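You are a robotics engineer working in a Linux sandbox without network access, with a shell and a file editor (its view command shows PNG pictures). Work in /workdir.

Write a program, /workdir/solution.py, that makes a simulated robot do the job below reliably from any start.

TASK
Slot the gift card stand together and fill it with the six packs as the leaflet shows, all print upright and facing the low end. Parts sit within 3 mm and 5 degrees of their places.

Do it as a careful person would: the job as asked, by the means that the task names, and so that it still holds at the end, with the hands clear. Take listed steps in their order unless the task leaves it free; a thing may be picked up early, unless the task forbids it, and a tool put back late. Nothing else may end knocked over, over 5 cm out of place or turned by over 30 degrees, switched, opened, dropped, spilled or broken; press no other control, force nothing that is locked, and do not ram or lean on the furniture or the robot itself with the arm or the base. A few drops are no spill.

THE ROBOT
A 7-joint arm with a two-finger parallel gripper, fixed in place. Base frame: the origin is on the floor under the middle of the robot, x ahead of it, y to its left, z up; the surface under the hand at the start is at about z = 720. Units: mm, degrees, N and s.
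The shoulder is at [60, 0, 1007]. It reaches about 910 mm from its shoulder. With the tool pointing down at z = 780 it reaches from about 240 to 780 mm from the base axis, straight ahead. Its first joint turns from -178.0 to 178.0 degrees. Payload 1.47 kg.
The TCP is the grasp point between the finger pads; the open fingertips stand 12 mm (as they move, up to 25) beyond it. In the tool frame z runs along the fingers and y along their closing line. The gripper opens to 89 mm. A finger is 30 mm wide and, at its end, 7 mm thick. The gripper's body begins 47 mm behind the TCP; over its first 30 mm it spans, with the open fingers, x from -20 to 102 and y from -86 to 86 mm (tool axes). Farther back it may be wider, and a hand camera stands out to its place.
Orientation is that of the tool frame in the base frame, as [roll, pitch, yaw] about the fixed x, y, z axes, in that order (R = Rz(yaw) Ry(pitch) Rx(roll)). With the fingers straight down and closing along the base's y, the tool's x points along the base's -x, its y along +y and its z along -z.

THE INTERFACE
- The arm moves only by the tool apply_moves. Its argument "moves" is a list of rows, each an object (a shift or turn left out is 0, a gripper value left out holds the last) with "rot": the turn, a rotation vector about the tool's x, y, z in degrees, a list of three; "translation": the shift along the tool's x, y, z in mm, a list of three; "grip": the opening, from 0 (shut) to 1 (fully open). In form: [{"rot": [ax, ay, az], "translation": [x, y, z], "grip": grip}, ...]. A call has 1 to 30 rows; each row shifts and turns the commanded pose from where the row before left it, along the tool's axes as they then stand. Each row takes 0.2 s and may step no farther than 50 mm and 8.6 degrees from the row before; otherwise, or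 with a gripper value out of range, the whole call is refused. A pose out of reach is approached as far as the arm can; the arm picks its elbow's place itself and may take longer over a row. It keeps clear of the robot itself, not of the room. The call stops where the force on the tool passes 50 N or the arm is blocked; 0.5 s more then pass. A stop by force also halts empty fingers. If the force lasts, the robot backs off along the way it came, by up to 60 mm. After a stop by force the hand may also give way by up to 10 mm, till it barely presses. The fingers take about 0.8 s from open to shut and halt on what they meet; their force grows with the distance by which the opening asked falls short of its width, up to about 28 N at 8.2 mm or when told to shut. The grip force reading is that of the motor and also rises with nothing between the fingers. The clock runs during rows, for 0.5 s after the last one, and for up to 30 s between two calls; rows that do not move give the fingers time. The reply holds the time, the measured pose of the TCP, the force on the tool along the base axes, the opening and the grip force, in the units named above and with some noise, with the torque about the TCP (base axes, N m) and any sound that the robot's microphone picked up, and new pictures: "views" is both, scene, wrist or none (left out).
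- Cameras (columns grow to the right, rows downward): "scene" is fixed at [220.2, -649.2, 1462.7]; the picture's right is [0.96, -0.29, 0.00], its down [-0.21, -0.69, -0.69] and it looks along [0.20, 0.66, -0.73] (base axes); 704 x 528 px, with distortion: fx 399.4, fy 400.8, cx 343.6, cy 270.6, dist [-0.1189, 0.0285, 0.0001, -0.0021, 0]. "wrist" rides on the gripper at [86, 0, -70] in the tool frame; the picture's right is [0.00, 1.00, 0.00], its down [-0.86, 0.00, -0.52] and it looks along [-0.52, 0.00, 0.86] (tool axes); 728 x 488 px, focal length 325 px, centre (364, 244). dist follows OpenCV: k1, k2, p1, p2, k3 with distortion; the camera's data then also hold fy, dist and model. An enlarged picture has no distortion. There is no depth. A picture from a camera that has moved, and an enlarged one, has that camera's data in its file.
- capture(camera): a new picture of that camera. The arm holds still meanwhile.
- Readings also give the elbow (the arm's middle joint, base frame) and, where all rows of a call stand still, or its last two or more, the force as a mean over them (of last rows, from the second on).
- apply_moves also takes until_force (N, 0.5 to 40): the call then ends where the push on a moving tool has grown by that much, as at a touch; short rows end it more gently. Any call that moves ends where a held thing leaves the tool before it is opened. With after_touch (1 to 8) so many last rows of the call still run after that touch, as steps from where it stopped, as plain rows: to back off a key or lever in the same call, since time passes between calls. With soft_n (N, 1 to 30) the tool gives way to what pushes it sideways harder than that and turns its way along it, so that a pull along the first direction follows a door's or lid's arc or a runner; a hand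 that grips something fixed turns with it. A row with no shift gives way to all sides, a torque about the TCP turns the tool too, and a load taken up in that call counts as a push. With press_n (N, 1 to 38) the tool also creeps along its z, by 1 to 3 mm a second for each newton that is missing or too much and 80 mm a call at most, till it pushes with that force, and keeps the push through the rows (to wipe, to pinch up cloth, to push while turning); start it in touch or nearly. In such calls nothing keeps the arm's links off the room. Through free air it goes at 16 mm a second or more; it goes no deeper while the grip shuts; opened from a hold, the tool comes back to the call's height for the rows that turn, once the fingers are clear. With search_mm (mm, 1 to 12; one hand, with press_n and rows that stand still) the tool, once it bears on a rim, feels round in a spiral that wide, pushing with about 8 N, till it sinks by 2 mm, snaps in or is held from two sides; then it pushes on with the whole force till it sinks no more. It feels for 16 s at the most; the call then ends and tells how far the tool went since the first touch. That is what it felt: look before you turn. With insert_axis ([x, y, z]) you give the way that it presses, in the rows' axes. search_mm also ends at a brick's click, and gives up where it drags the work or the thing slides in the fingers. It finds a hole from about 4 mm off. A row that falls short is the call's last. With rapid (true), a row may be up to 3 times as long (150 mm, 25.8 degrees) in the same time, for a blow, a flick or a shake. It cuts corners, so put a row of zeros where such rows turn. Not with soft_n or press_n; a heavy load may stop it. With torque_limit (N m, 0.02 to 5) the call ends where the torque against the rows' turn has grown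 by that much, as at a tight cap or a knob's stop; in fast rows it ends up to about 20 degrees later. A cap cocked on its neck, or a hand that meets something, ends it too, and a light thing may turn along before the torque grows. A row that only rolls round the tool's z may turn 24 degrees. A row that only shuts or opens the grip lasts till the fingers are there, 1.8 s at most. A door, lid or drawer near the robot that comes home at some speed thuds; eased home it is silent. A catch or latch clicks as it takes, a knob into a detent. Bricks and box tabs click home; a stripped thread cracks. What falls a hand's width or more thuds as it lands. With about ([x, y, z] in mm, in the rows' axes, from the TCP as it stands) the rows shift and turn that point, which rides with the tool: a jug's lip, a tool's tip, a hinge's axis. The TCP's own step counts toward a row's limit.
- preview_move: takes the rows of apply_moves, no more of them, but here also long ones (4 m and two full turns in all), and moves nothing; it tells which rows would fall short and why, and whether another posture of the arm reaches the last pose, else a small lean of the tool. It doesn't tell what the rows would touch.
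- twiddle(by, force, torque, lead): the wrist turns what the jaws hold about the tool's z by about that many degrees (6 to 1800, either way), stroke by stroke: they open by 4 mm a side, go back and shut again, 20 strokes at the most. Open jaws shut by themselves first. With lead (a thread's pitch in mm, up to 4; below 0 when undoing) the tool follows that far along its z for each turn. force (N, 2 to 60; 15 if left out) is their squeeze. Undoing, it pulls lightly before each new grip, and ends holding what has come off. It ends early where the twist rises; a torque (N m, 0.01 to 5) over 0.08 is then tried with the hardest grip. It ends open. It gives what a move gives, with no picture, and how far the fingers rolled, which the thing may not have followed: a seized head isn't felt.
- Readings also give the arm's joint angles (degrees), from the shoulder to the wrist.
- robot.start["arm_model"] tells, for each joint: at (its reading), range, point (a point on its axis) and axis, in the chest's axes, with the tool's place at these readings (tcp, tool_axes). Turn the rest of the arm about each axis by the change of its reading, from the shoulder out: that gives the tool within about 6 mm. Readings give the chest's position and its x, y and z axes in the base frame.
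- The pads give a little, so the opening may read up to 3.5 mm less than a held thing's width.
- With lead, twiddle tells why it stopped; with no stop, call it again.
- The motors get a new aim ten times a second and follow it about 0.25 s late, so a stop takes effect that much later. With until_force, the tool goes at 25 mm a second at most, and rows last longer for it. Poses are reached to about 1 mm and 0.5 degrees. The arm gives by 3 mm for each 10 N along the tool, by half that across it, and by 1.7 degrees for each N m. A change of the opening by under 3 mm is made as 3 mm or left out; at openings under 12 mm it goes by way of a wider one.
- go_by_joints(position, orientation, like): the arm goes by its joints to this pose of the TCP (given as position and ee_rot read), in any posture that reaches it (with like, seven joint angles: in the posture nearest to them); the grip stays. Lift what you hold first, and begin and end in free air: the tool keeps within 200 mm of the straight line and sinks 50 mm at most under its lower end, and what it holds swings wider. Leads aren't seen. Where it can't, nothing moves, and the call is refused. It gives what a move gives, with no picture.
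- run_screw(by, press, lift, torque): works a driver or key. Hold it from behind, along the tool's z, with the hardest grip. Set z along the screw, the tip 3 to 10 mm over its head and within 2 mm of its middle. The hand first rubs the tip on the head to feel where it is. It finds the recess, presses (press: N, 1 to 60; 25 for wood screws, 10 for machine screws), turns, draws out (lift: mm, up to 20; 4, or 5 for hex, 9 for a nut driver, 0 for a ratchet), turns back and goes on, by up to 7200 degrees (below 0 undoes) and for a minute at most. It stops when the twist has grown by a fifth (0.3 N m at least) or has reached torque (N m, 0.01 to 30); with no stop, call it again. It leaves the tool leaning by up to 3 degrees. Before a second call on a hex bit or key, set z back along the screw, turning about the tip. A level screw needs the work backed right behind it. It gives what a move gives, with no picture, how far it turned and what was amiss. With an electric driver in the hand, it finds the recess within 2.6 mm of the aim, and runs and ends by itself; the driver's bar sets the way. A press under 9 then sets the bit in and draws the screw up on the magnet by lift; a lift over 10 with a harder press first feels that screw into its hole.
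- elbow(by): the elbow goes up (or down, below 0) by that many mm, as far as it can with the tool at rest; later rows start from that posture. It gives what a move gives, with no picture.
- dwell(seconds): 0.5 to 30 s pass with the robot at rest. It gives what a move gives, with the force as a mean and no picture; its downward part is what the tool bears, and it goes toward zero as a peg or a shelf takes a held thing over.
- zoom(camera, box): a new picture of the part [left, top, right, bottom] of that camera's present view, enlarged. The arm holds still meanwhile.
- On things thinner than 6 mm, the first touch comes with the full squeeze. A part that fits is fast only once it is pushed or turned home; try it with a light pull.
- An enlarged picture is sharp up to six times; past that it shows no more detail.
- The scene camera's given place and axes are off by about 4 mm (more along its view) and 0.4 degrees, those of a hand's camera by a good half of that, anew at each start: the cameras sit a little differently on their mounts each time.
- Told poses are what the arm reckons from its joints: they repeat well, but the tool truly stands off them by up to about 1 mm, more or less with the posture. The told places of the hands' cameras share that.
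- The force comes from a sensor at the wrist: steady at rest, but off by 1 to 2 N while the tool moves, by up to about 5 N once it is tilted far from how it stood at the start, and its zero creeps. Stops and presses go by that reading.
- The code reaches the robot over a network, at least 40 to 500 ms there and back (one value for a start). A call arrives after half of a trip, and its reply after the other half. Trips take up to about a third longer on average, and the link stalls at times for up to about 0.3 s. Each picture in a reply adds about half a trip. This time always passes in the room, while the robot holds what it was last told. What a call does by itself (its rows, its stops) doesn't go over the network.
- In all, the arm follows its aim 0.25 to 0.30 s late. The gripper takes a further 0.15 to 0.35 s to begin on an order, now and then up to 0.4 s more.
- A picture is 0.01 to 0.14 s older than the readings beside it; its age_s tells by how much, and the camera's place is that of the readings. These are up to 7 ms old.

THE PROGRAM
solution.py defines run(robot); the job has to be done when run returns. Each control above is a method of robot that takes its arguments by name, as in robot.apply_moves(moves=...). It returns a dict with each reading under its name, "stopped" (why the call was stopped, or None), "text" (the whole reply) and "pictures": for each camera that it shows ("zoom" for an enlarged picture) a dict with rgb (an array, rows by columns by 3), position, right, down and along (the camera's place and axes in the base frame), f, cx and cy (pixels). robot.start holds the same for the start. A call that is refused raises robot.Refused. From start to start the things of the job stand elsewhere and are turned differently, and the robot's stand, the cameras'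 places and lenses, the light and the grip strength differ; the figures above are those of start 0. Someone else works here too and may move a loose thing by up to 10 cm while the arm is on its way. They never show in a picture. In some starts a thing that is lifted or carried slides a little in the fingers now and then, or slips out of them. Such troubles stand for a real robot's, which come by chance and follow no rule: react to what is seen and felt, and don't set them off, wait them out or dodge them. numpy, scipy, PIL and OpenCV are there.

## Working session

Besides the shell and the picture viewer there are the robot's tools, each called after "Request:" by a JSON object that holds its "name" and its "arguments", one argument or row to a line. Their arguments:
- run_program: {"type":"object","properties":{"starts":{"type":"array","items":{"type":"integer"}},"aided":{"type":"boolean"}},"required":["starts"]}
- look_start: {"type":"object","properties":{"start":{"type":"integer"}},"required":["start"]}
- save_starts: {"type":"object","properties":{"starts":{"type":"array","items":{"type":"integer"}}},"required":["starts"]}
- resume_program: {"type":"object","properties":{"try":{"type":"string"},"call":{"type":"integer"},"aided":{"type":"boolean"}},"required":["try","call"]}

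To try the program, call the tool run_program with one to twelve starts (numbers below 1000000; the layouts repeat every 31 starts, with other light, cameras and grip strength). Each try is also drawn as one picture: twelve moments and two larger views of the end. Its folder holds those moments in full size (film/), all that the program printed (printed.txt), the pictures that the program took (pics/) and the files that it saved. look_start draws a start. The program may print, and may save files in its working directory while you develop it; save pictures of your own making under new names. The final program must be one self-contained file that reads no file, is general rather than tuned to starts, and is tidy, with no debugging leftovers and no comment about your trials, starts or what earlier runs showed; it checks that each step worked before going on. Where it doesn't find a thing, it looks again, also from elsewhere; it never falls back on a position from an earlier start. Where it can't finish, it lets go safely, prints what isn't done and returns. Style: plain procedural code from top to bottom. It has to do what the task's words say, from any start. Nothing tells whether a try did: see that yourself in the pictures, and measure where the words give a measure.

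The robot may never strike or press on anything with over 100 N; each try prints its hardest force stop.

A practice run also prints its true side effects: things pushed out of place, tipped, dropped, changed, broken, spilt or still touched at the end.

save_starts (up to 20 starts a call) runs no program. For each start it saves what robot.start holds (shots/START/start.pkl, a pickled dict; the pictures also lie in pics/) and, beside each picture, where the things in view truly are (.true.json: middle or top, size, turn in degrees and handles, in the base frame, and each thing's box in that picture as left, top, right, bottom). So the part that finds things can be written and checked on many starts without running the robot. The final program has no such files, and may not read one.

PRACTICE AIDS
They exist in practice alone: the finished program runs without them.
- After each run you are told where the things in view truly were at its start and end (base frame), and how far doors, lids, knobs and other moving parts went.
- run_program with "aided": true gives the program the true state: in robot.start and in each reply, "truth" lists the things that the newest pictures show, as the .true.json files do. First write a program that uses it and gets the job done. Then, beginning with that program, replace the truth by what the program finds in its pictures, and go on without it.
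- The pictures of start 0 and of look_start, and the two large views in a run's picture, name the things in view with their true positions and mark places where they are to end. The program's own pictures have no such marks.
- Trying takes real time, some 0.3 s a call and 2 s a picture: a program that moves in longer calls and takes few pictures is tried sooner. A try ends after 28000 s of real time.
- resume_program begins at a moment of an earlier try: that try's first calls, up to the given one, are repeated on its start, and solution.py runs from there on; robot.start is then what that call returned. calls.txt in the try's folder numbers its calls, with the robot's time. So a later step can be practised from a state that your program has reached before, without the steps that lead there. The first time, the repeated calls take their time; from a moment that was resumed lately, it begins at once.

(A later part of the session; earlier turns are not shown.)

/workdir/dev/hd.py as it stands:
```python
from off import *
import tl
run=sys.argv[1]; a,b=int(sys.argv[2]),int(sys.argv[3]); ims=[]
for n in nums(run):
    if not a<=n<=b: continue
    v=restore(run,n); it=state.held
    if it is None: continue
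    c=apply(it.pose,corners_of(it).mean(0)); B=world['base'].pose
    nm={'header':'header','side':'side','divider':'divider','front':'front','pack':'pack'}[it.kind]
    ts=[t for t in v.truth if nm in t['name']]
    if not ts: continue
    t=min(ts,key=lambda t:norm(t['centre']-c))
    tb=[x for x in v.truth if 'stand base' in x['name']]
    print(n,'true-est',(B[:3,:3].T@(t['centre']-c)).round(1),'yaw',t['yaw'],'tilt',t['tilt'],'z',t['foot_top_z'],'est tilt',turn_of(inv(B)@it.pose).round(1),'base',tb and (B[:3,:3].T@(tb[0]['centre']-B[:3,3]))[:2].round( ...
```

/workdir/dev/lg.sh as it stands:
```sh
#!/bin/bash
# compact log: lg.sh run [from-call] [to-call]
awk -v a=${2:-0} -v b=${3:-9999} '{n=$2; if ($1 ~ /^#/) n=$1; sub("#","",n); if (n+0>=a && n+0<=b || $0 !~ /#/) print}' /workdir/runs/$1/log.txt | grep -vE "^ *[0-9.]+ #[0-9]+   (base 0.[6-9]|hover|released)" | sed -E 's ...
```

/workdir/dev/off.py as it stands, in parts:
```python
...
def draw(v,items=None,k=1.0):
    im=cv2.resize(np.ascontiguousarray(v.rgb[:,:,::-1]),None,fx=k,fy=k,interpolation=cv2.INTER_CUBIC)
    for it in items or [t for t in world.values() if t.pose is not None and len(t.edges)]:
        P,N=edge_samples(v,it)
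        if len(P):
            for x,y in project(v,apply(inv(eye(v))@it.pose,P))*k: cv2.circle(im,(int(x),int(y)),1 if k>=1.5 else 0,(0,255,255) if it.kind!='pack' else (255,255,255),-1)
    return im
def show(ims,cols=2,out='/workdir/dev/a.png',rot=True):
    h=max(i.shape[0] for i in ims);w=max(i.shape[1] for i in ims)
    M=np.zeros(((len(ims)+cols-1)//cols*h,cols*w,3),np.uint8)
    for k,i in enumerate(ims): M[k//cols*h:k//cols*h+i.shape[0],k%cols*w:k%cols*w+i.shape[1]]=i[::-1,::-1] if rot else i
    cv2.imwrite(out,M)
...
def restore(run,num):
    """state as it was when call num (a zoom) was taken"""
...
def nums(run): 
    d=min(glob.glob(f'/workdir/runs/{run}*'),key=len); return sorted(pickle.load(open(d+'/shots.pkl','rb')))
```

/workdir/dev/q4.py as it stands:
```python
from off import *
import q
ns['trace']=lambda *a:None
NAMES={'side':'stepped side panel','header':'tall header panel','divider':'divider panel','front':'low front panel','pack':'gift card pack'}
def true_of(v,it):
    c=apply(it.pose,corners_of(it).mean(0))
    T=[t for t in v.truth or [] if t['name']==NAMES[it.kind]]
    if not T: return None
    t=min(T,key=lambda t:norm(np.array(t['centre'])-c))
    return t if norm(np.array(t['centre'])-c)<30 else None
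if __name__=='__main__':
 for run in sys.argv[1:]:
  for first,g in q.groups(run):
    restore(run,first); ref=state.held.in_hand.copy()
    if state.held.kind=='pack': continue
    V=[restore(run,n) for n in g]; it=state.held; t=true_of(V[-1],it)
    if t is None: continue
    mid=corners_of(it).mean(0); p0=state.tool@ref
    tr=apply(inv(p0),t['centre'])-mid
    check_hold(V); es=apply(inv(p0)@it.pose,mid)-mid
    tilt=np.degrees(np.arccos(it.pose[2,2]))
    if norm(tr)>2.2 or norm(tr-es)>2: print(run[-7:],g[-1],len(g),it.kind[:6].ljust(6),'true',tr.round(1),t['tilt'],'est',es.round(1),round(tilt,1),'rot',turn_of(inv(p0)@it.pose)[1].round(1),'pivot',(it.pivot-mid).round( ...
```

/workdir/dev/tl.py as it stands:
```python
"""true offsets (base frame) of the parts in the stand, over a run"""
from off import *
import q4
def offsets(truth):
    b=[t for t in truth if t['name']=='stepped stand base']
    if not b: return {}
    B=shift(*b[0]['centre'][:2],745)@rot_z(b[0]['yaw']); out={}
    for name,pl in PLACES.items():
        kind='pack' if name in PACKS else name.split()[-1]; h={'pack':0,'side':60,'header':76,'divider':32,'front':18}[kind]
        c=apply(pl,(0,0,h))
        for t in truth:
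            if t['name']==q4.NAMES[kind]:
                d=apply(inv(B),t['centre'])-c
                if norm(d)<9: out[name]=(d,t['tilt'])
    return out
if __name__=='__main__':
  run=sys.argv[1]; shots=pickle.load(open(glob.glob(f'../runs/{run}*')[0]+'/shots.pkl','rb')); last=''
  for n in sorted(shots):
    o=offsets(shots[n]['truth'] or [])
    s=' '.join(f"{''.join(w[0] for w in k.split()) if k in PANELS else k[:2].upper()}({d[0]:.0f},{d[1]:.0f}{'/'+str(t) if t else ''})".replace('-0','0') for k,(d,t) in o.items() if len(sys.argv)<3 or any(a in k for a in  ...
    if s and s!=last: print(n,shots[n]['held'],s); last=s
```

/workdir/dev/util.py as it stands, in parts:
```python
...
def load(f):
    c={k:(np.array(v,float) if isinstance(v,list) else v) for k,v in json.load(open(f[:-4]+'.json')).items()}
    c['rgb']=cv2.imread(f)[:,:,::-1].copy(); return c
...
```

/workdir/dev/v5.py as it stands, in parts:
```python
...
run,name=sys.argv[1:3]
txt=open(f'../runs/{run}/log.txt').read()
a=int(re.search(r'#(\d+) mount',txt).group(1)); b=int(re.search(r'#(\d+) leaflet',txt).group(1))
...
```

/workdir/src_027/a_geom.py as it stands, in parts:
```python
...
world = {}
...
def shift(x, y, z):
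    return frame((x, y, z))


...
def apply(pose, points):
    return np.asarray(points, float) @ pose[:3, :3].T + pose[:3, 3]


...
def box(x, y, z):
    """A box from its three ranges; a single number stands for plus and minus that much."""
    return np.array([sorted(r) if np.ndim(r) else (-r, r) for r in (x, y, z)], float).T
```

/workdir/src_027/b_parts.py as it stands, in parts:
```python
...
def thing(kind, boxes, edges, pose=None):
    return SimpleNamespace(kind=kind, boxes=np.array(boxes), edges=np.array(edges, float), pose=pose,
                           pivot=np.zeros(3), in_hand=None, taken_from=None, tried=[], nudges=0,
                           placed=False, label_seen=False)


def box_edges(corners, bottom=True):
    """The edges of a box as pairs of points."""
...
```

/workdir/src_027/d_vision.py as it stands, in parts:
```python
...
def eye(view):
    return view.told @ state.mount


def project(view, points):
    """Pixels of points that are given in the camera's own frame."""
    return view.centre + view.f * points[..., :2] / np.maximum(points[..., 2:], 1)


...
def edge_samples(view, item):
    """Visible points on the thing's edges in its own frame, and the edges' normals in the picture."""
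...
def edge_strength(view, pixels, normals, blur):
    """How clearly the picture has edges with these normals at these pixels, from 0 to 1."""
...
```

```bash
cd /workdir; W=170 dev/lg.sh 027_start82 95 230 | head -90; cd dev; python3 hd.py 027_start82 110 215
```

```text
 180.2 #95 hold 0.73 [0.5,0.2,0.7] [0.4,4.7,0]
 180.2 #95 hold 0.43 [-3.2,0.1,1.6] [0.3,0.4,-0.1]
 180.2 #95 hold 0.70 [0.5,0.2,0.7] [0.4,4.7,0]
 180.2 #95 hold 0.70 [0.4,0.2,0.8] [0.4,4.6,0]
 180.2 #95 above 8.77
 190.9 #99 hold 0.72 [0.3,0.3,0] [-0.2,-0.1,-0.1]
 #102 touch r10
 201.5 #102 down 0 e[-0.2,0.5,6.3] r[0.2,0,0.2] F[0.1,-0.2,-0.3] T[0,0.05,0] w4.0 STOP
 #103 apply_moves: the tool went since the first touch: [0.6,0.8,-6.6] | stopped in row 3: it sank and bears again,or is held from two sides; the commanded pose is no
 204.6 #103 searched e[-0.3,1.2,0] r[-0.1,0.1,0.2] F[-0.7,-2.5,5.4] T[-0.05,0.1,0.01] w4.0 STOP
 204.6 #106 hold 0.73 [0.2,-0.5,0.3] [0.1,0,0.1]
 204.6 #106 above 0.54
 217.8 #112 placed left side 0.56 [0.1,-0.2,0.2] [0,0,0]
 217.8 #112 placed right side 0.61 [0.5,-0.4,0] [0,0.1,0.1]
 217.8 #112 PART header w4 z[-0.26,0,-0.97] cam[1,0,-0.3] plumb15
 225.6 #116 standoff 0.80 [-0.1,-0.4,0] [-0.4,0,-0.2]
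 233.4 #119 gripped 4.00 26.20
 242.4 #126 rim 112 136.02 [-2.73 -0.14 -1.03] 0.97
 242.4 #126 rim 126 147.27 [0.02 -1.44 -1.88] 0.93
 246.3 #130 rim 127 135.06 [-0.19 1.54 2.03] 0.94
 246.3 #130 rim 123 146.67 [0.17 -1.24 -1.91] 0.89
 246.3 #130 placed left side 0.56 [0.1,0,-0.3] [0,0,0.1]
 246.3 #130 placed right side 0.55 [0.4,-0.5,-0.1] [2.7,0.1,-0.2]
 255.5 #136 rim 119 143.60 [0.81 -0.04 -0.41] 0.93
 255.5 #136 rim 133 137.95 [0.07 0.09 0.14] 0.96
 #138 touch r7
 261.6 #138 set down e[0.2,0.1,16.1] r[0.1,0.1,-0.2] F[0.1,0.1,-0.5] T[0.02,0.14,0.06] w4.0 STOP
 #141 touch r7
 266.4 #141 set down e[1.4,0.8,16.6] r[0.1,0,0.2] F[0.3,-0.1,0.5] T[-0.02,0.08,0.01] w4.0 STOP
 #144 touch r7
 271.3 #144 set down e[-1,-0.4,16.9] r[0.1,0,0.2] F[0.6,-0.2,0.5] T[-0.01,0.09,0.02] w4.0 STOP
 #147 touch r7
 276.2 #147 set down e[2,-0.2,16.7] r[-0.3,-0.3,-0.3] F[0.3,0,0.5] T[0.04,0.04,0] w4.0 STOP
 #150 touch r7
 281.1 #150 set down e[-1.4,0,16.6] r[0.1,0.2,0.2] F[0.4,-0.1,0.5] T[-0.04,0.08,0.02] w4.0 STOP
 288.7 #157 rim 129 134.99 [-0.48 1.25 2.15] 0.96
 288.7 #157 rim 120 147.74 [-0.04 -1.38 -2.1] 0.94
 292.5 #161 rim 134 137.90 [-0.1 0.95 1.97] 0.96
 292.5 #161 rim 125 147.15 [0.09 -1.25 -1.88] 0.92
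 292.5 #161 placed left side 0.56 [0.2,0,-0.4] [-0.1,-0.1,0.1]
 292.5 #161 placed right side 0.55 [0.5,0.4,-0.2] [3.1,0,0.1]
 307.6 #169 RIM 5 [2.2 -4.57]
 318.4 #177 RIM 5 [1.6 -2.14]
 330.7 #186 RIM 6 [4.8 1.72]
 330.7 #189 rim 129 136.24 [0.07 1.08 1.13] 1.00
 330.7 #189 rim 126 142.32 [-0.07 -0.75 -1.06] 1.00
 330.7 #189 above 39.62
 336.7 #193 rim 132 138.29 [0.23 1.24 1.69] 0.87
 336.7 #193 rim 126 145.87 [0.09 -1.09 -1.71] 0.92
 336.7 #193 placed left side 0.55 [-0.2,0,-0.3] [0.1,-0.1,0.1]
 336.7 #193 placed right side 0.52 [-0.5,0.8,0.1] [9,0,-0.2]
 347.4 #199 rim 92 139.50 [0.74 0.59 0.51] 0.79
 347.4 #199 rim 124 138.72 [0.03 -0.27 -0.51] 0.85
 #201 touch r7
 353.5 #201 set down e[1,-0.1,17.2] r[0.2,-0.3,-0.1] F[0.7,-0.1,0.3] T[-0.02,0.08,0.02] w4.0 STOP
 #204 touch r7
 358.4 #204 set down e[1.1,0,16.9] r[0,-0.1,0] F[0.8,0.1,0.4] T[-0.01,0.08,0.02] w4.0 STOP
 #207 touch r7
 363.4 #207 set down e[-1,-0.1,16.8] r[0,-0.1,0] F[0.8,0,0.4] T[0.01,0.1,0.02] w4.0 STOP
 #210 touch r7
 368.2 #210 set down e[1.8,0.3,16.8] r[0,0,0.1] F[0.7,0.1,0.3] T[0.05,0.06,0.02] w4.0 STOP
 #213 touch r7
 373.1 #213 set down e[-1.9,0,17] r[0,0,0.1] F[0.8,0.2,0.5] T[-0.02,0.07,0.02] w4.0 STOP
 374.4 #214 LOST header F[0.6,-0.1,-0.5] T[-0.04,0.1,0.02] w4.0 
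 #215 touch r3
124 true-est [ 1.3 -0.2 -5.2] yaw -90.0 tilt 3 z [871.0, 1031.0] est tilt [0.3 0.2 0.4] base [0.5 1.5]
125 true-est [ 1.3 -0.2 -5.2] yaw -90.0 tilt 3 z [871.0, 1031.0] est tilt [0.3 0.2 0.4] base [0.5 1.5]
126 true-est [ 1.3 -0.2 -5.2] yaw -90.0 tilt 3 z [871.0, 1031.0] est tilt [0.3 0.2 0.4] base [0.5 1.5]
128 true-est [ 0.8  1.5 -0.9] yaw -90.0 tilt 0 z [878.0, 1031.0] est tilt [ 0.2 -0.1 -0.1] base [0.5 1.3]
129 true-est [ 0.8  1.5 -0.9] yaw -90.0 tilt 0 z [878.0, 1031.0] est tilt [ 0.2 -0.1 -0.1] base [0.5 1.3]
130 true-est [ 0.8  1.5 -0.9] yaw -90.0 tilt 0 z [878.0, 1031.0] est tilt [ 0.2 -0.1 -0.1] base [0.5 1.3]
134 true-est [ 1.6 -1.4 -0.8] yaw 180.0 tilt 0 z [759.0, 911.0] est tilt [ -0.1   0.1 -90.2] base [0.1 1.1]
135 true-est [ 1.6 -1.4 -0.8] yaw 180.0 tilt 0 z [759.0, 911.0] est tilt [ -0.1   0.1 -90.2] base [0.1 1.1]
136 true-est [ 1.6 -1.4 -0.8] yaw 180.0 tilt 0 z [759.0, 911.0] est tilt [ -0.1   0.1 -90.2] base [0.1 1.1]
155 true-est [-0.  -0.  -1.9] yaw -90.0 tilt 0 z [878.0, 1031.0] est tilt [-0.  -0.1 -0.1] base [0.1 1.1]
156 true-est [-0.  -0.  -0.9] yaw -90.0 tilt 0 z [878.0, 1031.0] est tilt [-0.  -0.1 -0.1] base [0.1 1.1]
157 true-est [-0.  -0.  -0.9] yaw -90.0 tilt 0 z [878.0, 1031.0] est tilt [-0.  -0.1 -0.1] base [0.1 1.1]
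159 true-est [ 0.3  0.6 -1.5] yaw -90.0 tilt 0 z [879.0, 1031.0] est tilt [ 0.  -0.  -0.1] base [-0.5  1.2]
160 true-est [ 0.3  0.6 -1.5] yaw -90.0 tilt 0 z [879.0, 1031.0] est tilt [ 0.  -0.  -0.1] base [-0.5  1.2]
161 true-est [ 0.3  0.6 -1.5] yaw -90.0 tilt 0 z [879.0, 1031.0] est tilt [ 0.  -0.  -0.1] base [-0.5  1.2]
187 true-est [ 1.   0.1 -1.1] yaw -90.0 tilt 0 z [840.0, 992.0] est tilt [ 0.1 -0.1 -0.2] base [-0.6  1. ]
188 true-est [ 1.   0.1 -1.1] yaw -90.0 tilt 0 z [840.0, 992.0] est tilt [ 0.1 -0.1 -0.2] base [-0.6  1. ]
189 true-est [ 1.   0.1 -1.1] yaw -90.0 tilt 0 z [840.0, 992.0] est tilt [ 0.1 -0.1 -0.2] base [-0.6  1. ]
191 true-est [ 1.5  1.2 -1.8] yaw -90.0 tilt 0 z [876.0, 1028.0] est tilt [ 0.2  0.2 -0. ] base [-0.6  1. ]
192 true-est [ 1.5  1.2 -1.8] yaw -90.0 tilt 0 z [876.0, 1028.0] est tilt [ 0.2  0.2 -0. ] base [-0.6  1. ]
193 true-est [ 1.5  1.2 -1.8] yaw -90.0 tilt 0 z [876.0, 1028.0] est tilt [ 0.2  0.2 -0. ] base [-0.6  1. ]
197 true-est [ 1.3 -0.1 -0.7] yaw 180.0 tilt 0 z [758.0, 911.0] est tilt [  0.2   0.1 -90.5] base [-0.3  1.2]
198 true-est [ 2.3 -0.1 -0.7] yaw 180.0 tilt 0 z [759.0, 911.0] est tilt [  0.2   0.1 -90.5] base [-0.3  1.2]
199 true-est [ 2.3 -0.1 -0.7] yaw 180.0 tilt 0 z [759.0, 911.0] est tilt [  0.2   0.1 -90.5] base [-0.3  1.2]
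```

```bash
cd /workdir/dev; cat > w1.py <<'EOF'
from off import *
run=sys.argv[1]; ims=[]
for n in map(int,sys.argv[2:]):
    v=restore(run,n); ims.append(draw(v)); print(n,v.name)
show(ims)
EOF
python3 -c "
from off import *
print(nums('027_start82'))"; python3 w1.py 027_start82 116 134 136 130
```

```text
[3, 5, 9, 13, 17, 20, 23, 26, 29, 32, 35, 38, 41, 45, 53, 54, 55, 57, 58, 59, 63, 64, 65, 71, 75, 82, 83, 84, 86, 87, 88, 93, 94, 95, 97, 98, 99, 104, 105, 106, 112, 116, 124, 125, 126, 128, 129, 130, 134, 135, 136, 155, 156, 157, 159, 160, 161, 187, 188, 189, 191, 192, 193, 197, 198, 199, 222, 225, 228, 231, 234, 237, 240, 243, 246, 250, 256, 257, 258, 260, 261, 262, 266, 267, 268, 274, 277, 282, 288, 289, 290, 292, 293, 294, 298, 299, 300, 306]
116 143_zoom.png
134 163_zoom.png
136 165_zoom.png
130 158_zoom.png
```

View /workdir/dev/a.png

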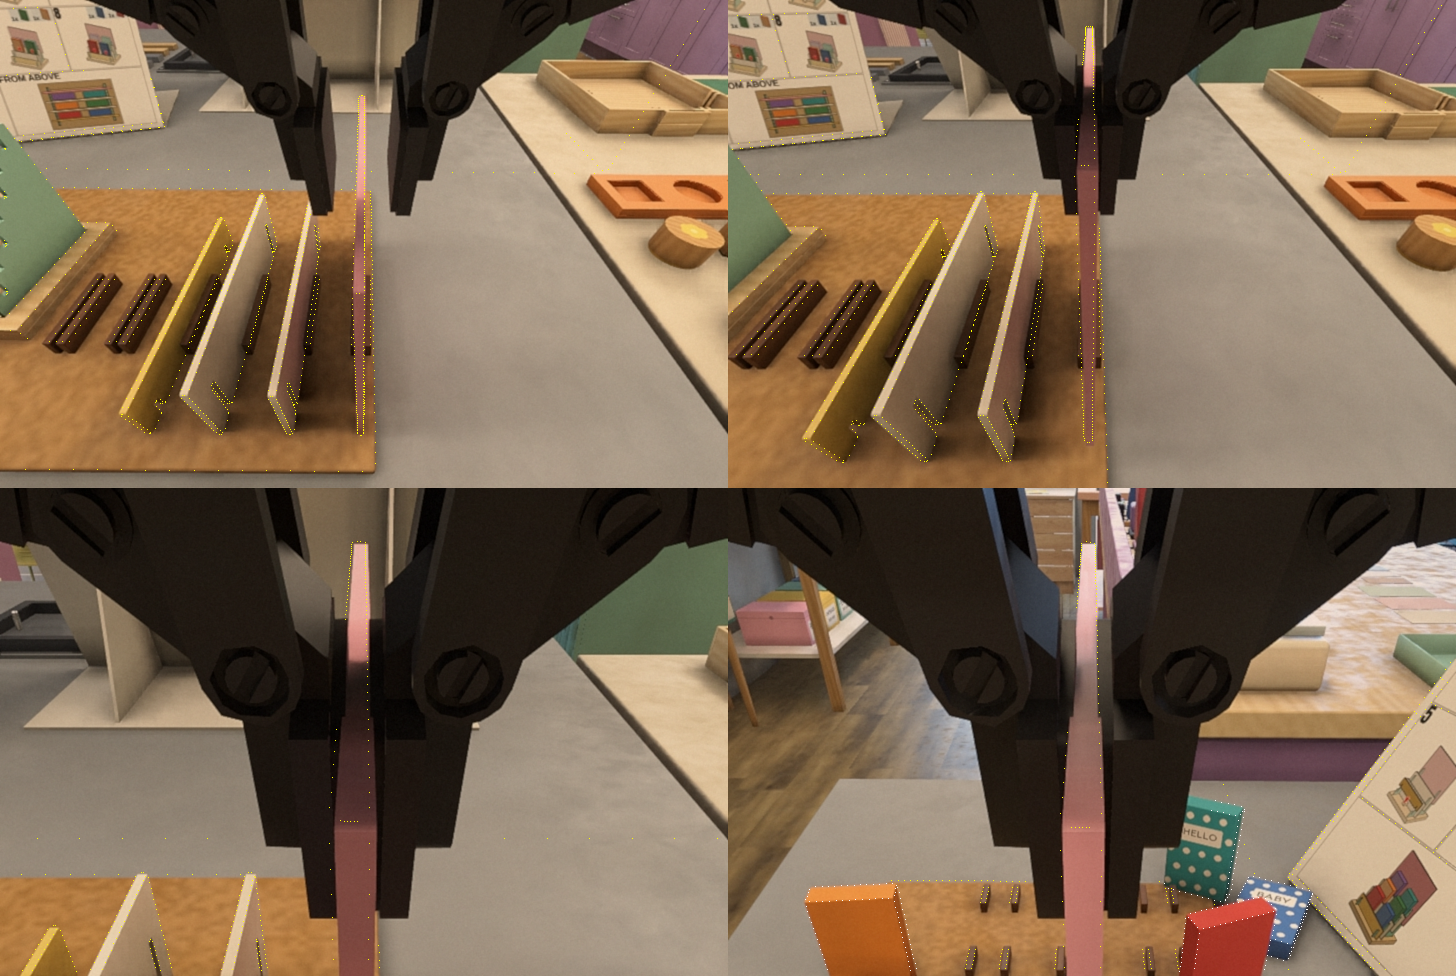

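```bash
cd /workdir/dev; python3 - <<'EOF'
import pickle
m,calls=pickle.load(open('../runs/027_start82/calls.pkl','rb'))
for c in calls:
    if 136<c['n']<143: print(c['n'],c['name'],len(c['args']['moves']),c['at'],c['rot'],c['text'].replace('\n',' | ')[:420]);print()
EOF
cat > w2.py <<'EOF'
from off import *
v=restore('027_start82',116)
im=draw(v,k=4)[400:900,0:1600]
v2=restore('027_start82',116); im2=cv2.resize(np.ascontiguousarray(v.rgb[:,:,::-1]),None,fx=4,fy=4,interpolation=cv2.INTER_CUBIC)
a=im2[::-1,::-1][1000:1500,100:1600]; b=draw(v,k=4)[::-1,::-1][1000:1500,100:1600]
a=np.clip(a.astype(float)*2,0,255).astype(np.uint8)
cv2.imwrite('a.png',np.vstack([a,b]))
EOF
python3 w2.py
```

```text
137 apply_moves 3 [422.5, -535.3, 891.8] [179.8, 18.3, 179.3] t: 259.3 | position: [422.5, -535.3, 891.8] | ee_rot: [179.8, 18.3, 179.3] | contact_force: [0.0, -0.5, -0.5] | ft_torque: [0.08, 0.05, 0.02] | grip_width: 4.0 | gripper_force: 25.9 | joint angles: [-58.3, 31.8, -2.6, 89.1, 22.1, 52.0, 107.6] | elbow: [162.1, -171.1, 1228.2] | joints allow a turn about the tool's z of: [70.0, -320.0] | chest position: [-0.1, 0.2, 1007.0] | chest axes: [[1.0, 0.0, 0.0], [0.0, 1.0, 0.0

138 apply_moves 15 [422.7, -535.3, 885.9] [179.7, 18.3, 179.4] t: 261.6 | position: [422.7, -535.3, 885.9] | ee_rot: [179.7, 18.3, 179.4] | contact_force: [0.1, -0.1, -0.5] | ft_torque: [0.14, -0.02, 0.06] | grip_width: 4.0 | gripper_force: 26.2 | joint angles: [-58.3, 32.3, -2.6, 89.3, 22.4, 51.4, 107.2] | elbow: [163.1, -171.9, 1227.0] | joints allow a turn about the tool's z of: [80.0, -320.0] | chest position: [-0.1, 0.2, 1007.0] | chest axes: [[1.0, 0.0, 0.0], [0.0, 1.0, 0.

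139 apply_moves 2 [422.4, -535.3, 892.0] [179.8, 18.3, 179.3] t: 262.9 | position: [422.4, -535.3, 892.0] | ee_rot: [179.8, 18.3, 179.3] | contact_force: [-0.1, -0.3, -0.8] | ft_torque: [0.06, 0.02, 0.0] | grip_width: 4.0 | gripper_force: 26.1 | joint angles: [-58.2, 31.8, -2.8, 89.1, 22.2, 52.0, 107.5] | elbow: [163.1, -170.1, 1228.0] | joints allow a turn about the tool's z of: [70.0, -320.0] | chest position: [-0.1, 0.2, 1007.0] | chest axes: [[1.0, 0.0, 0.0], [0.0, 1.0, 0.0

140 apply_moves 2 [423.2, -536.3, 892.4] [179.8, 18.2, 179.8] t: 264.1 | position: [423.2, -536.3, 892.4] | ee_rot: [179.8, 18.2, 179.8] | contact_force: [0.0, -0.3, -0.6] | ft_torque: [0.05, 0.05, 0.0] | grip_width: 4.0 | gripper_force: 25.8 | joint angles: [-58.3, 32.1, -2.7, 88.5, 22.1, 52.5, 107.2] | elbow: [163.0, -172.0, 1226.9] | joints allow a turn about the tool's z of: [70.0, -320.0] | chest position: [-0.1, 0.2, 1007.0] | chest axes: [[1.0, 0.0, 0.0], [0.0, 1.0, 0.0]

141 apply_moves 15 [423.4, -536.5, 886.4] [179.8, 18.3, 179.8] t: 266.4 | position: [423.4, -536.5, 886.4] | ee_rot: [179.8, 18.3, 179.8] | contact_force: [-0.1, -0.3, 0.5] | ft_torque: [0.08, 0.02, 0.01] | grip_width: 4.0 | gripper_force: 26.4 | joint angles: [-58.2, 32.6, -2.8, 88.7, 22.4, 51.8, 106.8] | elbow: [164.0, -173.2, 1226.3] | joints allow a turn about the tool's z of: [80.0, -320.0] | chest position: [-0.1, 0.2, 1007.0] | chest axes: [[1.0, 0.0, 0.0], [0.0, 1.0, 0.0

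142 apply_moves 2 [423.1, -536.4, 892.4] [179.8, 18.2, 179.8] t: 267.7 | position: [423.1, -536.4, 892.4] | ee_rot: [179.8, 18.2, 179.8] | contact_force: [0.0, -0.4, -0.6] | ft_torque: [0.07, 0.05, 0.01] | grip_width: 4.0 | gripper_force: 26.4 | joint angles: [-58.1, 32.2, -2.9, 88.4, 22.2, 52.5, 107.1] | elbow: [163.3, -172.0, 1226.9] | joints allow a turn about the tool's z of: [70.0, -320.0] | chest position: [-0.1, 0.2, 1007.0] | chest axes: [[1.0, 0.0, 0.0], [0.0, 1.0, 0.0
```

View /workdir/dev/a.png

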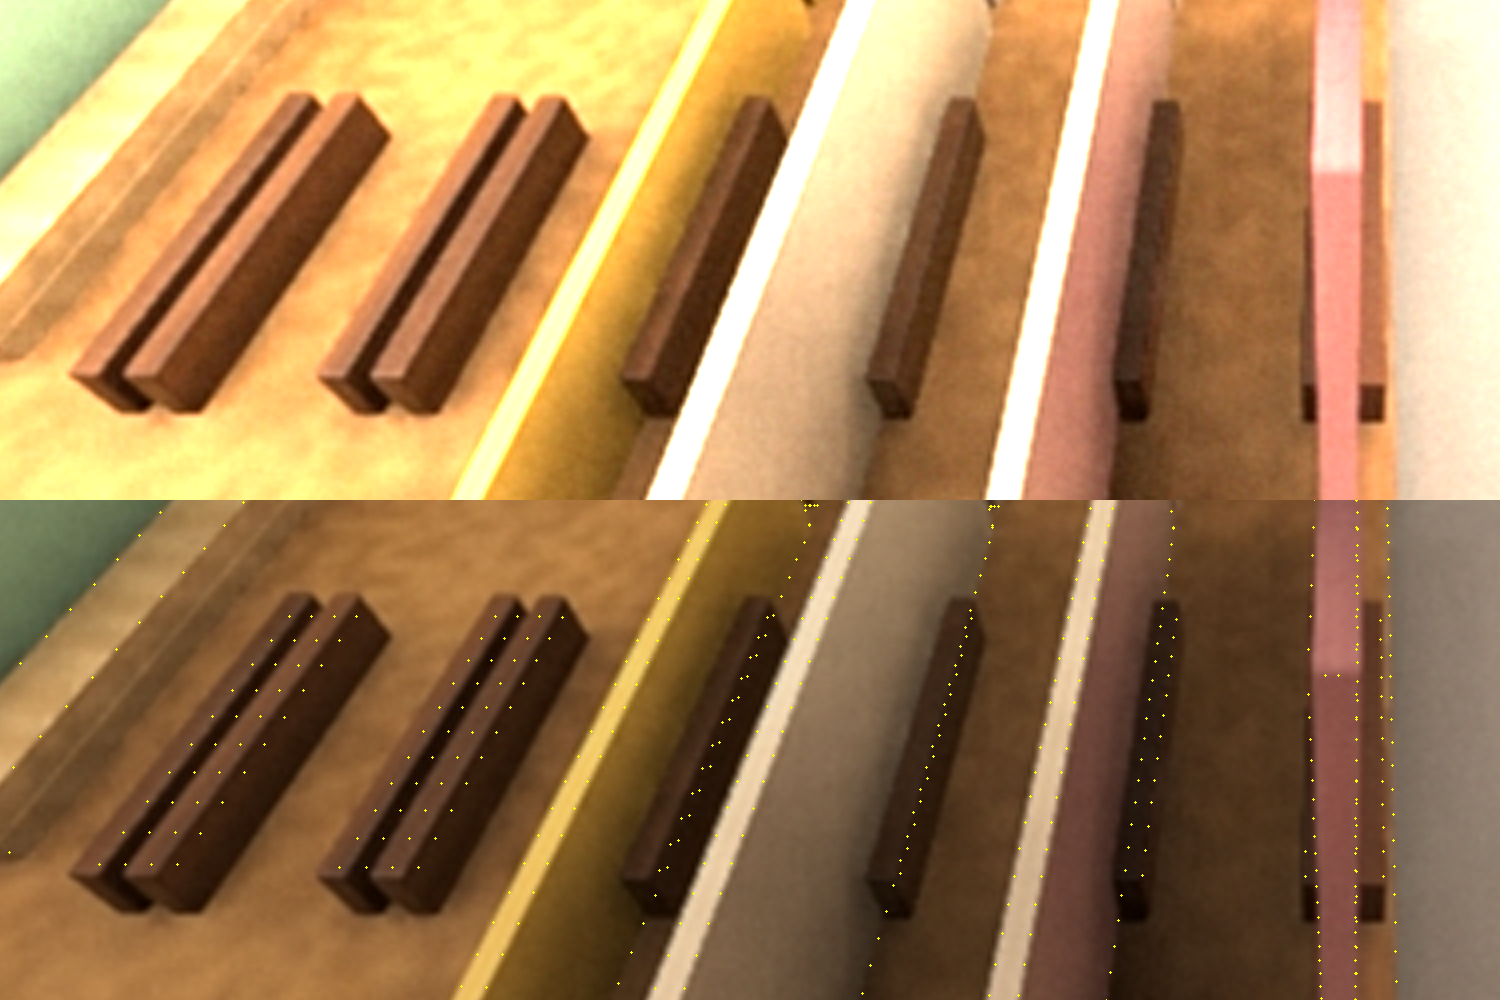

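```bash
cd /workdir/dev; cat > w3.py <<'EOF'
from off import *
# fit holder height, gap and thickness from views with empty holders
def holders(h,g,t,us,l=35):
    bs=[box((u+s*g/2,u+s*(g/2+t)),(-40-l,-40+l),(0,h)) for u in us for s in (-1,1)]
    return thing('x',bs,[e for b in bs for e in box_edges(b,bottom=False)])
for run,ns_ in (('027_start82',(116,134)),('027_start69',None),('027_start52',None)):
    if ns_ is None:
        ns_=[int(l.split('#')[1].split()[0]) for l in open(f'../runs/{run}/log.txt') if 'standoff' in l][2:6]
    for n in ns_:
        v=restore(run,n); B=world['board'].pose; res=[]
        for h in np.arange(10,20.1,1):
            for g in (4.2,4.6,5,5.4):
                for t in (5,6):
                    for dx in np.arange(-1.5,1.6,0.5):
                        it=holders(h,g,t,(130,176)); it.pose=B@shift(dx,0,0)
                        P,N=edge_samples(v,it)
                        if len(P): res.append((edge_strength(v,project(v,apply(inv(eye(v))@it.pose,P)),N,0.7).mean(),h,g,t,dx))
        res.sort(reverse=True); print(run,n,np.round(res[:3],2).tolist())
EOF
time python3 w3.py
```

```text
027_start82 116 [[0.84, 15.0, 5.4, 5.0, -0.5], [0.84, 15.0, 5.0, 5.0, -0.5], [0.84, 15.0, 4.2, 6.0, -0.5]]
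027_start82 134 [[0.86, 14.0, 4.2, 6.0, -1.5], [0.86, 14.0, 4.6, 6.0, -1.5], [0.85, 15.0, 4.2, 6.0, -0.5]]
027_start69 105 [[0.82, 17.0, 5.4, 5.0, 1.0], [0.81, 17.0, 4.2, 6.0, 1.0], [0.81, 17.0, 5.0, 5.0, 1.0]]
027_start69 145 [[0.8, 16.0, 4.2, 6.0, 1.0], [0.79, 16.0, 4.6, 6.0, 1.0], [0.79, 16.0, 5.4, 5.0, 1.0]]
027_start69 177 [[0.79, 17.0, 4.2, 6.0, 1.5], [0.79, 17.0, 4.6, 6.0, 1.5], [0.78, 16.0, 4.6, 6.0, 1.0]]
027_start69 209 [[0.78, 16.0, 4.6, 6.0, 1.0], [0.78, 17.0, 4.6, 6.0, 1.5], [0.77, 16.0, 4.2, 6.0, 1.0]]
027_start52 131 [[0.84, 16.0, 4.2, 6.0, -1.0], [0.84, 16.0, 4.6, 6.0, -1.0], [0.84, 16.0, 4.2, 6.0, -1.5]]
027_start52 159 [[0.73, 16.0, 4.2, 6.0, 0.0], [0.73, 16.0, 5.4, 5.0, 0.0], [0.73, 16.0, 4.6, 6.0, 0.0]]
027_start52 188 [[0.82, 17.0, 5.4, 5.0, 1.0], [0.81, 16.0, 5.4, 5.0, 0.0], [0.81, 17.0, 5.0, 5.0, 1.0]]
027_start52 229 [[0.84, 15.0, 4.2, 6.0, 0.5], [0.84, 15.0, 4.6, 6.0, 0.5], [0.83, 15.0, 5.0, 6.0, 0.5]]
real	0m14.663s
user	0m14.759s
sys	0m0.092s
```

```bash
cd /workdir/dev; python3 tl.py 027_start82 side | head -40; W=170 ./lg.sh 027_start82 40 112 | grep -v " hold " | head -50
```

```text
63 ['left side'] ls(0,0)
93 ['right side'] ls(0,0) rs(0,0/5)
97 ['right side'] ls(0,0)
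104 ['right side'] ls(0,0) rs(0,1)
106 ['right side'] ls(0,0) rs(1,1)
124 ['header'] ls(0,0) rs(4,1/3)
187 ['header'] ls(0,0)
266 ['right side'] ls(0,0) rs(0,0)
274 [] ls(0,0) rs(-4,0/4)
288 ['right side'] ls(0,0)
298 ['right side'] ls(0,-1) rs(0,0)
306 [] ls(0,-1) rs(1,0)
 70.3 #41 kit [0.64,0.64]
 70.3 #41 leaflet 0.61 [-183 284 -4] [0.4 0.1 15.3]
 70.3 #41 found purple 0.80 [-88.1,-121.6,43] [0.2,0.3,158.2]
 70.3 #41 found teal 0.68 [-357.9,138.5,41.2] [-0.2,-0.1,-115.7]
 70.3 #41 found orange 0.77 [-223,-122.3,42.6] [-0.1,0.3,95.5]
 70.3 #41 found green 0.80 [-81.6,114.9,41.8] [-0.4,0.8,-173.8]
 70.3 #41 found red 0.70 [-202.1,133,41.6] [0.3,0.2,-68.8]
 70.3 #41 found blue 0.71 [-316.2,194.8,-0.7] [54.6,-87.6,-87.4]
 70.3 #41 print purple [nan nan 1 0.54] 2 True
 70.3 #41 print teal [nan nan 1 0.5] 2 True
 70.3 #41 print orange [0 0 1 0.65] 2 True
 70.3 #41 print green [nan nan 0 0] 0 False
 70.3 #41 print red [1 0.39 0 0] 0 True
 70.3 #41 print blue [nan nan 1 0.21] 2 True
 70.3 #41 PART left side w4 z[0,0,-1] cam[-1,0,0] plumb0
 97.2 #45 standoff 0.81 [0.2,-0.2,0] [0,0,0.1]
 105.2 #48 gripped 4.00 25.90
 128.8 #62 down 0 e[-0.1,0.4,0.4] r[0.1,-0.2,0.2] F[0.1,0,0.5] T[0.02,0.03,-0.01] w4.0 
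 128.8 #65 above 0.44
 142.0 #71 placed left side 0.58 [0.1,-0.2,0.2] [0,0,0]
 142.0 #71 PART right side w4 z[0,0,-1] cam[-1,0,0] plumb0
 148.0 #75 standoff 0.82 [0.3,-0.4,0] [0.1,0,0.1]
 155.8 #78 gripped 4.00 26.20
 #91 touch r8
 176.8 #91 down 0 e[0.2,0.2,7] r[0.2,0.2,-0.3] F[0.3,0.1,-0.3] T[-0.05,0.04,0] w4.0 STOP
 #92 apply_moves: the tool went since the first touch: [-0.7,-0.4,-5.1] | stopped in row 3: it sank and bears again,or is held from two sides; the commanded pose is 
 180.2 #92 searched e[0.8,1.3,0.8] r[-0.2,0.2,-0.2] F[-0.2,0.6,5] T[0.04,0.03,0] w4.0 STOP
 180.2 #95 above 8.77
 #102 touch r10
 201.5 #102 down 0 e[-0.2,0.5,6.3] r[0.2,0,0.2] F[0.1,-0.2,-0.3] T[0,0.05,0] w4.0 STOP
 #103 apply_moves: the tool went since the first touch: [0.6,0.8,-6.6] | stopped in row 3: it sank and bears again,or is held from two sides; the commanded pose is no
 204.6 #103 searched e[-0.3,1.2,0] r[-0.1,0.1,0.2] F[-0.7,-2.5,5.4] T[-0.05,0.1,0.01] w4.0 STOP
 204.6 #106 above 0.54
 217.8 #112 placed left side 0.56 [0.1,-0.2,0.2] [0,0,0]
 217.8 #112 placed right side 0.61 [0.5,-0.4,0] [0,0.1,0.1]
 217.8 #112 PART header w4 z[-0.26,0,-0.97] cam[1,0,-0.3] plumb15
```

```bash
cd /workdir/dev; for r in ../runs/02[2-7]_*; do b=$(basename $r); [ -f $r/shots.pkl ] || continue; o=$(python3 tl.py $b side 2>/dev/null | grep -E "/[2-9]" | grep -v "side'" | head -3 | tr '\n' ';'); s=$(grep -c searched $r/log.txt); echo "$b searched=$s $o"; done
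```

```text
022_start1 searched=1 
022_start11 searched=1 
022_start12 searched=1 
022_start2 searched=0 
022_start24 searched=0 
022_start4 searched=0 
022_start6 searched=0 
022_start8 searched=0 
023_start1 searched=0 
023_start24 searched=0 
023_start4 searched=0 
024_start1 searched=0 
024_start14 searched=1 
024_start23 searched=0 192 ['back divider'] ls(3,-1/2) rs(2,-1/2);
024_start24 searched=1 
024_start29 searched=1 
024_start4 searched=0 
025_start15 searched=0 157 ['back divider'] ls(-3,0/2) rs(-3,0/2);166 [] ls(-2,0/2) rs(-2,0/2);
025_start16 searched=0 190 ['front divider'] ls(2,0/2) rs(2,-1/2);
025_start17 searched=0 282 ['back divider'] ls(-3,-2/4) rs(-3,-1/4);299 [] ls(-2,0/2) rs(-2,0/2);382 ['front divider'] ls(-2,0/2) rs(-3,-2/3);
025_start19 searched=1 
025_start21 searched=1 191 ['front divider'] ls(3,1/2) rs(3,1/2);192 ['front divider'] ls(3,1/2) rs(2,0/2);
025_start22 searched=0 
025_start25 searched=0 
025_start26 searched=0 
025_start27 searched=1 
025_start28 searched=0 
025_start30 searched=1 617 ['front divider'] ls(2,0/2) rs(2,-1/2);
026_start17 searched=0 163 ['back divider'] ls(-2,-1/2) rs(-3,-1/2);211 ['front divider'] ls(-2,-1/2) rs(-3,-1/2);212 ['front divider'] ls(-2,0/2) rs(-3,-1/2);
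026_start30 searched=1 
026_start31 searched=0 
026_start34 searched=1 
026_start36 searched=0 
026_start38 searched=0 
026_start47 searched=0 
026_start49 searched=0 
026_start51 searched=1 
026_start52 searched=3 181 ['header'] ls(0,1) rs(-3,0/3);185 ['header'] ls(0,1) rs(-3,1/3);
027_start52 searched=4 124 [] ls(-8,0/9);
027_start62 searched=0 
027_start65 searched=2 206 ['front divider'] ls(-3,0/2) rs(-3,0/2);
027_start67 searched=1 
027_start69 searched=0 241 ['front'] ls(2,1/2) rs(2,1/2);379 ['front'] ls(3,1/2) rs(3,0/2);382 ['front'] ls(3,0/2) rs(2,0/2);
027_start72 searched=1 
027_start75 searched=0 
027_start80 searched=0 
027_start82 searched=2 124 ['header'] ls(0,0) rs(4,1/3);274 [] ls(0,0) rs(-4,0/4);
027_start88 searched=1 
```

```bash
cd /workdir/dev; for b in 026_start52 027_start52; do echo == $b; python3 tl.py $b side | head -14;  W=170 ./lg.sh $b 45 190 | grep -E "down|searched|above|placed|PART|RIM|BASE" | head -40; done
```

```text
== 026_start52
81 ['left side'] ls(0,-1/4)
91 ['left side'] ls(0,1)
121 ['right side'] ls(0,0) rs(-2,1/3)
122 ['right side'] ls(0,0) rs(-2,1/4)
125 ['right side'] ls(0,0)
131 ['right side'] ls(0,0) rs(0,-1)
181 ['header'] ls(0,1) rs(-3,0/3)
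185 ['header'] ls(0,1) rs(-3,1/3)
244 ['right side'] ls(0,1)
255 ['right side'] ls(0,1) rs(-2,3/4)
259 ['right side'] ls(0,1)
266 ['right side'] ls(0,1) rs(1,0)
 110.7 #56 set down e[1,-0.1,-0.3] r[-0.1,-0.1,-0.3] F[-0.1,-0.3,-0.6] T[0.06,-0.03,0] w58.0 
 115.2 #58 PART left side w4 z[0,0,-1] cam[-1,0,0] plumb0
 153.4 #80 down 0 e[0.4,1.2,2.1] r[-0.5,0.4,0] F[-0.4,1.3,3.1] T[-0.1,-0.04,0] w3.9 
 153.4 #83 above 8.09
 165.3 #90 down 0 e[-0.2,0.1,0] r[0.2,0,0] F[0,-0.1,-0.3] T[0.01,0,0] w3.9 
 165.3 #93 above 0.50
 176.5 #99 placed left side 0.60 [0.1,0,0.3] [0.1,0,-0.2]
 176.5 #99 PART right side w4 z[0,0,-1] cam[-1,0,0] plumb0
 206.5 #119 down 0 e[0.4,0.7,8.6] r[0,-0.3,0] F[-0.1,-0.3,0.1] T[0.01,-0.01,-0.01] w3.9 STOP
 213.3 #120 searched e[-4,3.4,2.7] r[-0.4,-1.5,0.6] F[0.1,-0.2,6.6] T[0.09,-0.1,-0.01] w3.9 STOP
 213.3 #123 above 7.32
 225.4 #130 down 0 e[-0.1,-0.2,0.5] r[-0.1,0,0] F[-0.2,0.1,-0.4] T[0,-0.01,0] w3.9 
 225.4 #133 above 0.84
 236.5 #139 placed right side 0.64 [-0.2,0.2,-0.1] [-0.1,0,-0.3]
 236.5 #139 placed left side 0.60 [0.2,0,0.2] [0,0,-0.2]
 236.5 #139 PART header w4 z[-0.26,0,-0.97] cam[1,0,-0.3] plumb15
 262.5 #157 placed left side 0.55 [0.3,0.2,0] [0,0,-0.1]
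 262.5 #157 placed right side 0.58 [-0.4,0.3,0.1] [-0.2,0,-0.1]
 285.5 #172 down 2.50 e[2.9,0.6,34] r[0.4,0,0.2] F[0.4,0.4,0.2] T[-0.05,-0.09,0.01] w3.9 STOP
 295.7 #180 RIM 5 [2.7 -1.42]
 295.7 #183 above 40.26
 301.1 #187 placed left side 0.54 [0.7,0.3,0] [-0.4,0,-0.1]
 301.1 #187 placed right side 0.60 [0.6,0,0] [-3.5,-0.1,-0.3]
== 027_start52
82 ['left side'] ls(0,3/4)
93 ['left side'] ls(-1,3/4)
104 ['left side'] ls(-1,-1/5)
115 ['left side'] ls(-2,1/2)
124 [] ls(-8,0/9)
147 ['left side'] ls(0,0)
176 ['right side'] ls(0,0) rs(1,0)
224 [] ls(1,-1) rs(1,0)
247 ['back divider'] ls(-2,-1/1) rs(-1,-1/1)
288 [] ls(-1,0/1) rs(0,0/1)
311 ['front'] ls(-1,0/1) rs(-2,0/1)
319 [] ls(-1,0/1) rs(-1,-1/1)
331 ['purple'] ls(-1,0/1) rs(0,0/1)
586 [] ls(0,0) rs(0,-1)
 111.9 #56 set down e[0,-0.4,3.2] r[0.1,0,0.2] F[-0.1,-0.8,0.6] T[0.08,-0.06,0] w59.9 STOP
 116.5 #58 PART left side w4 z[0,0,-1] cam[-1,0,0] plumb0
 159.6 #80 down 0 e[0.3,-0.4,8.5] r[-0.1,-0.2,-0.1] F[0.1,0.1,0.3] T[-0.04,0.02,-0.02] w3.9 STOP
 164.6 #81 searched e[-1,4,1.2] r[0.2,0,0.5] F[0.3,-0.2,6] T[0.06,-0.04,-0.02] w3.9 STOP
 164.6 #84 above 6.62
 183.3 #91 down 0 e[0.5,1,7.8] r[0.2,0,-0.2] F[-0.3,-0.4,0.5] T[-0.02,-0.06,0] w3.9 STOP
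 188.8 #92 searched e[-2.6,4.2,0.4] r[-0.1,-0.9,0.4] F[0.2,-0.3,6.3] T[0.08,-0.08,-0.02] w3.9 STOP
 188.8 #95 above 6.97
 207.5 #102 down 0 e[0.3,0.6,8.6] r[-0.1,-0.2,-0.1] F[-0.7,-0.3,0.5] T[0.05,-0.09,-0.01] w3.9 STOP
 215.0 #103 searched e[-4.4,0.9,1.3] r[-0.6,-1.2,0.4] F[0,-0.7,6.6] T[0.03,-0.03,-0.01] w3.9 STOP
 215.0 #106 above 8.90
 232.7 #113 down 0 e[-0.1,0.7,8.1] r[-0.2,0,-0.1] F[-0.1,-0.4,0.3] T[0.01,-0.01,-0.02] w3.9 STOP
 238.0 #114 searched e[-2.9,-0.7,-0.2] r[0.8,-2.2,0.8] F[0.3,0,6.1] T[0.04,-0.01,-0.02] w3.9 STOP
 238.0 #117 above 2.42
 255.8 #124 placed left side 0.60 [0.2,-0.3,0.1] [-9.3,0,0]
 263.3 #127 placed left side 0.68 [0,-0.1,0.3] [-9.1,0,0.2]
 263.3 #127 PART left side w4 z[0,0,-1] cam[-1,0,0] plumb9
 293.8 #146 down 0 e[0,0.2,0.5] r[-0.1,0.2,0.2] F[-0.2,0.1,1.1] T[-0.02,-0.04,-0.02] w3.9 
 293.8 #149 above 0.22
 305.1 #155 placed left side 0.65 [-0.1,-0.1,-0.1] [0.2,0,0.1]
 305.1 #155 PART right side w4 z[0,0,-1] cam[-1,0,0] plumb0
 341.4 #175 down 0 e[0,0.2,0.3] r[0,0.1,-0.2] F[-0.1,0,-0.6] T[0,-0.03,-0.01] w3.9 
 341.4 #178 above 0.44
 353.2 #184 placed right side 0.64 [-0.1,-0.3,-0.1] [-0.1,0,0]
 353.2 #184 placed left side 0.59 [0,-0.1,0.1] [0,-0.1,-0.1]
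 353.2 #184 PART header w4 z[-0.26,0,-0.97] cam[1,0,-0.3] plumb15
```

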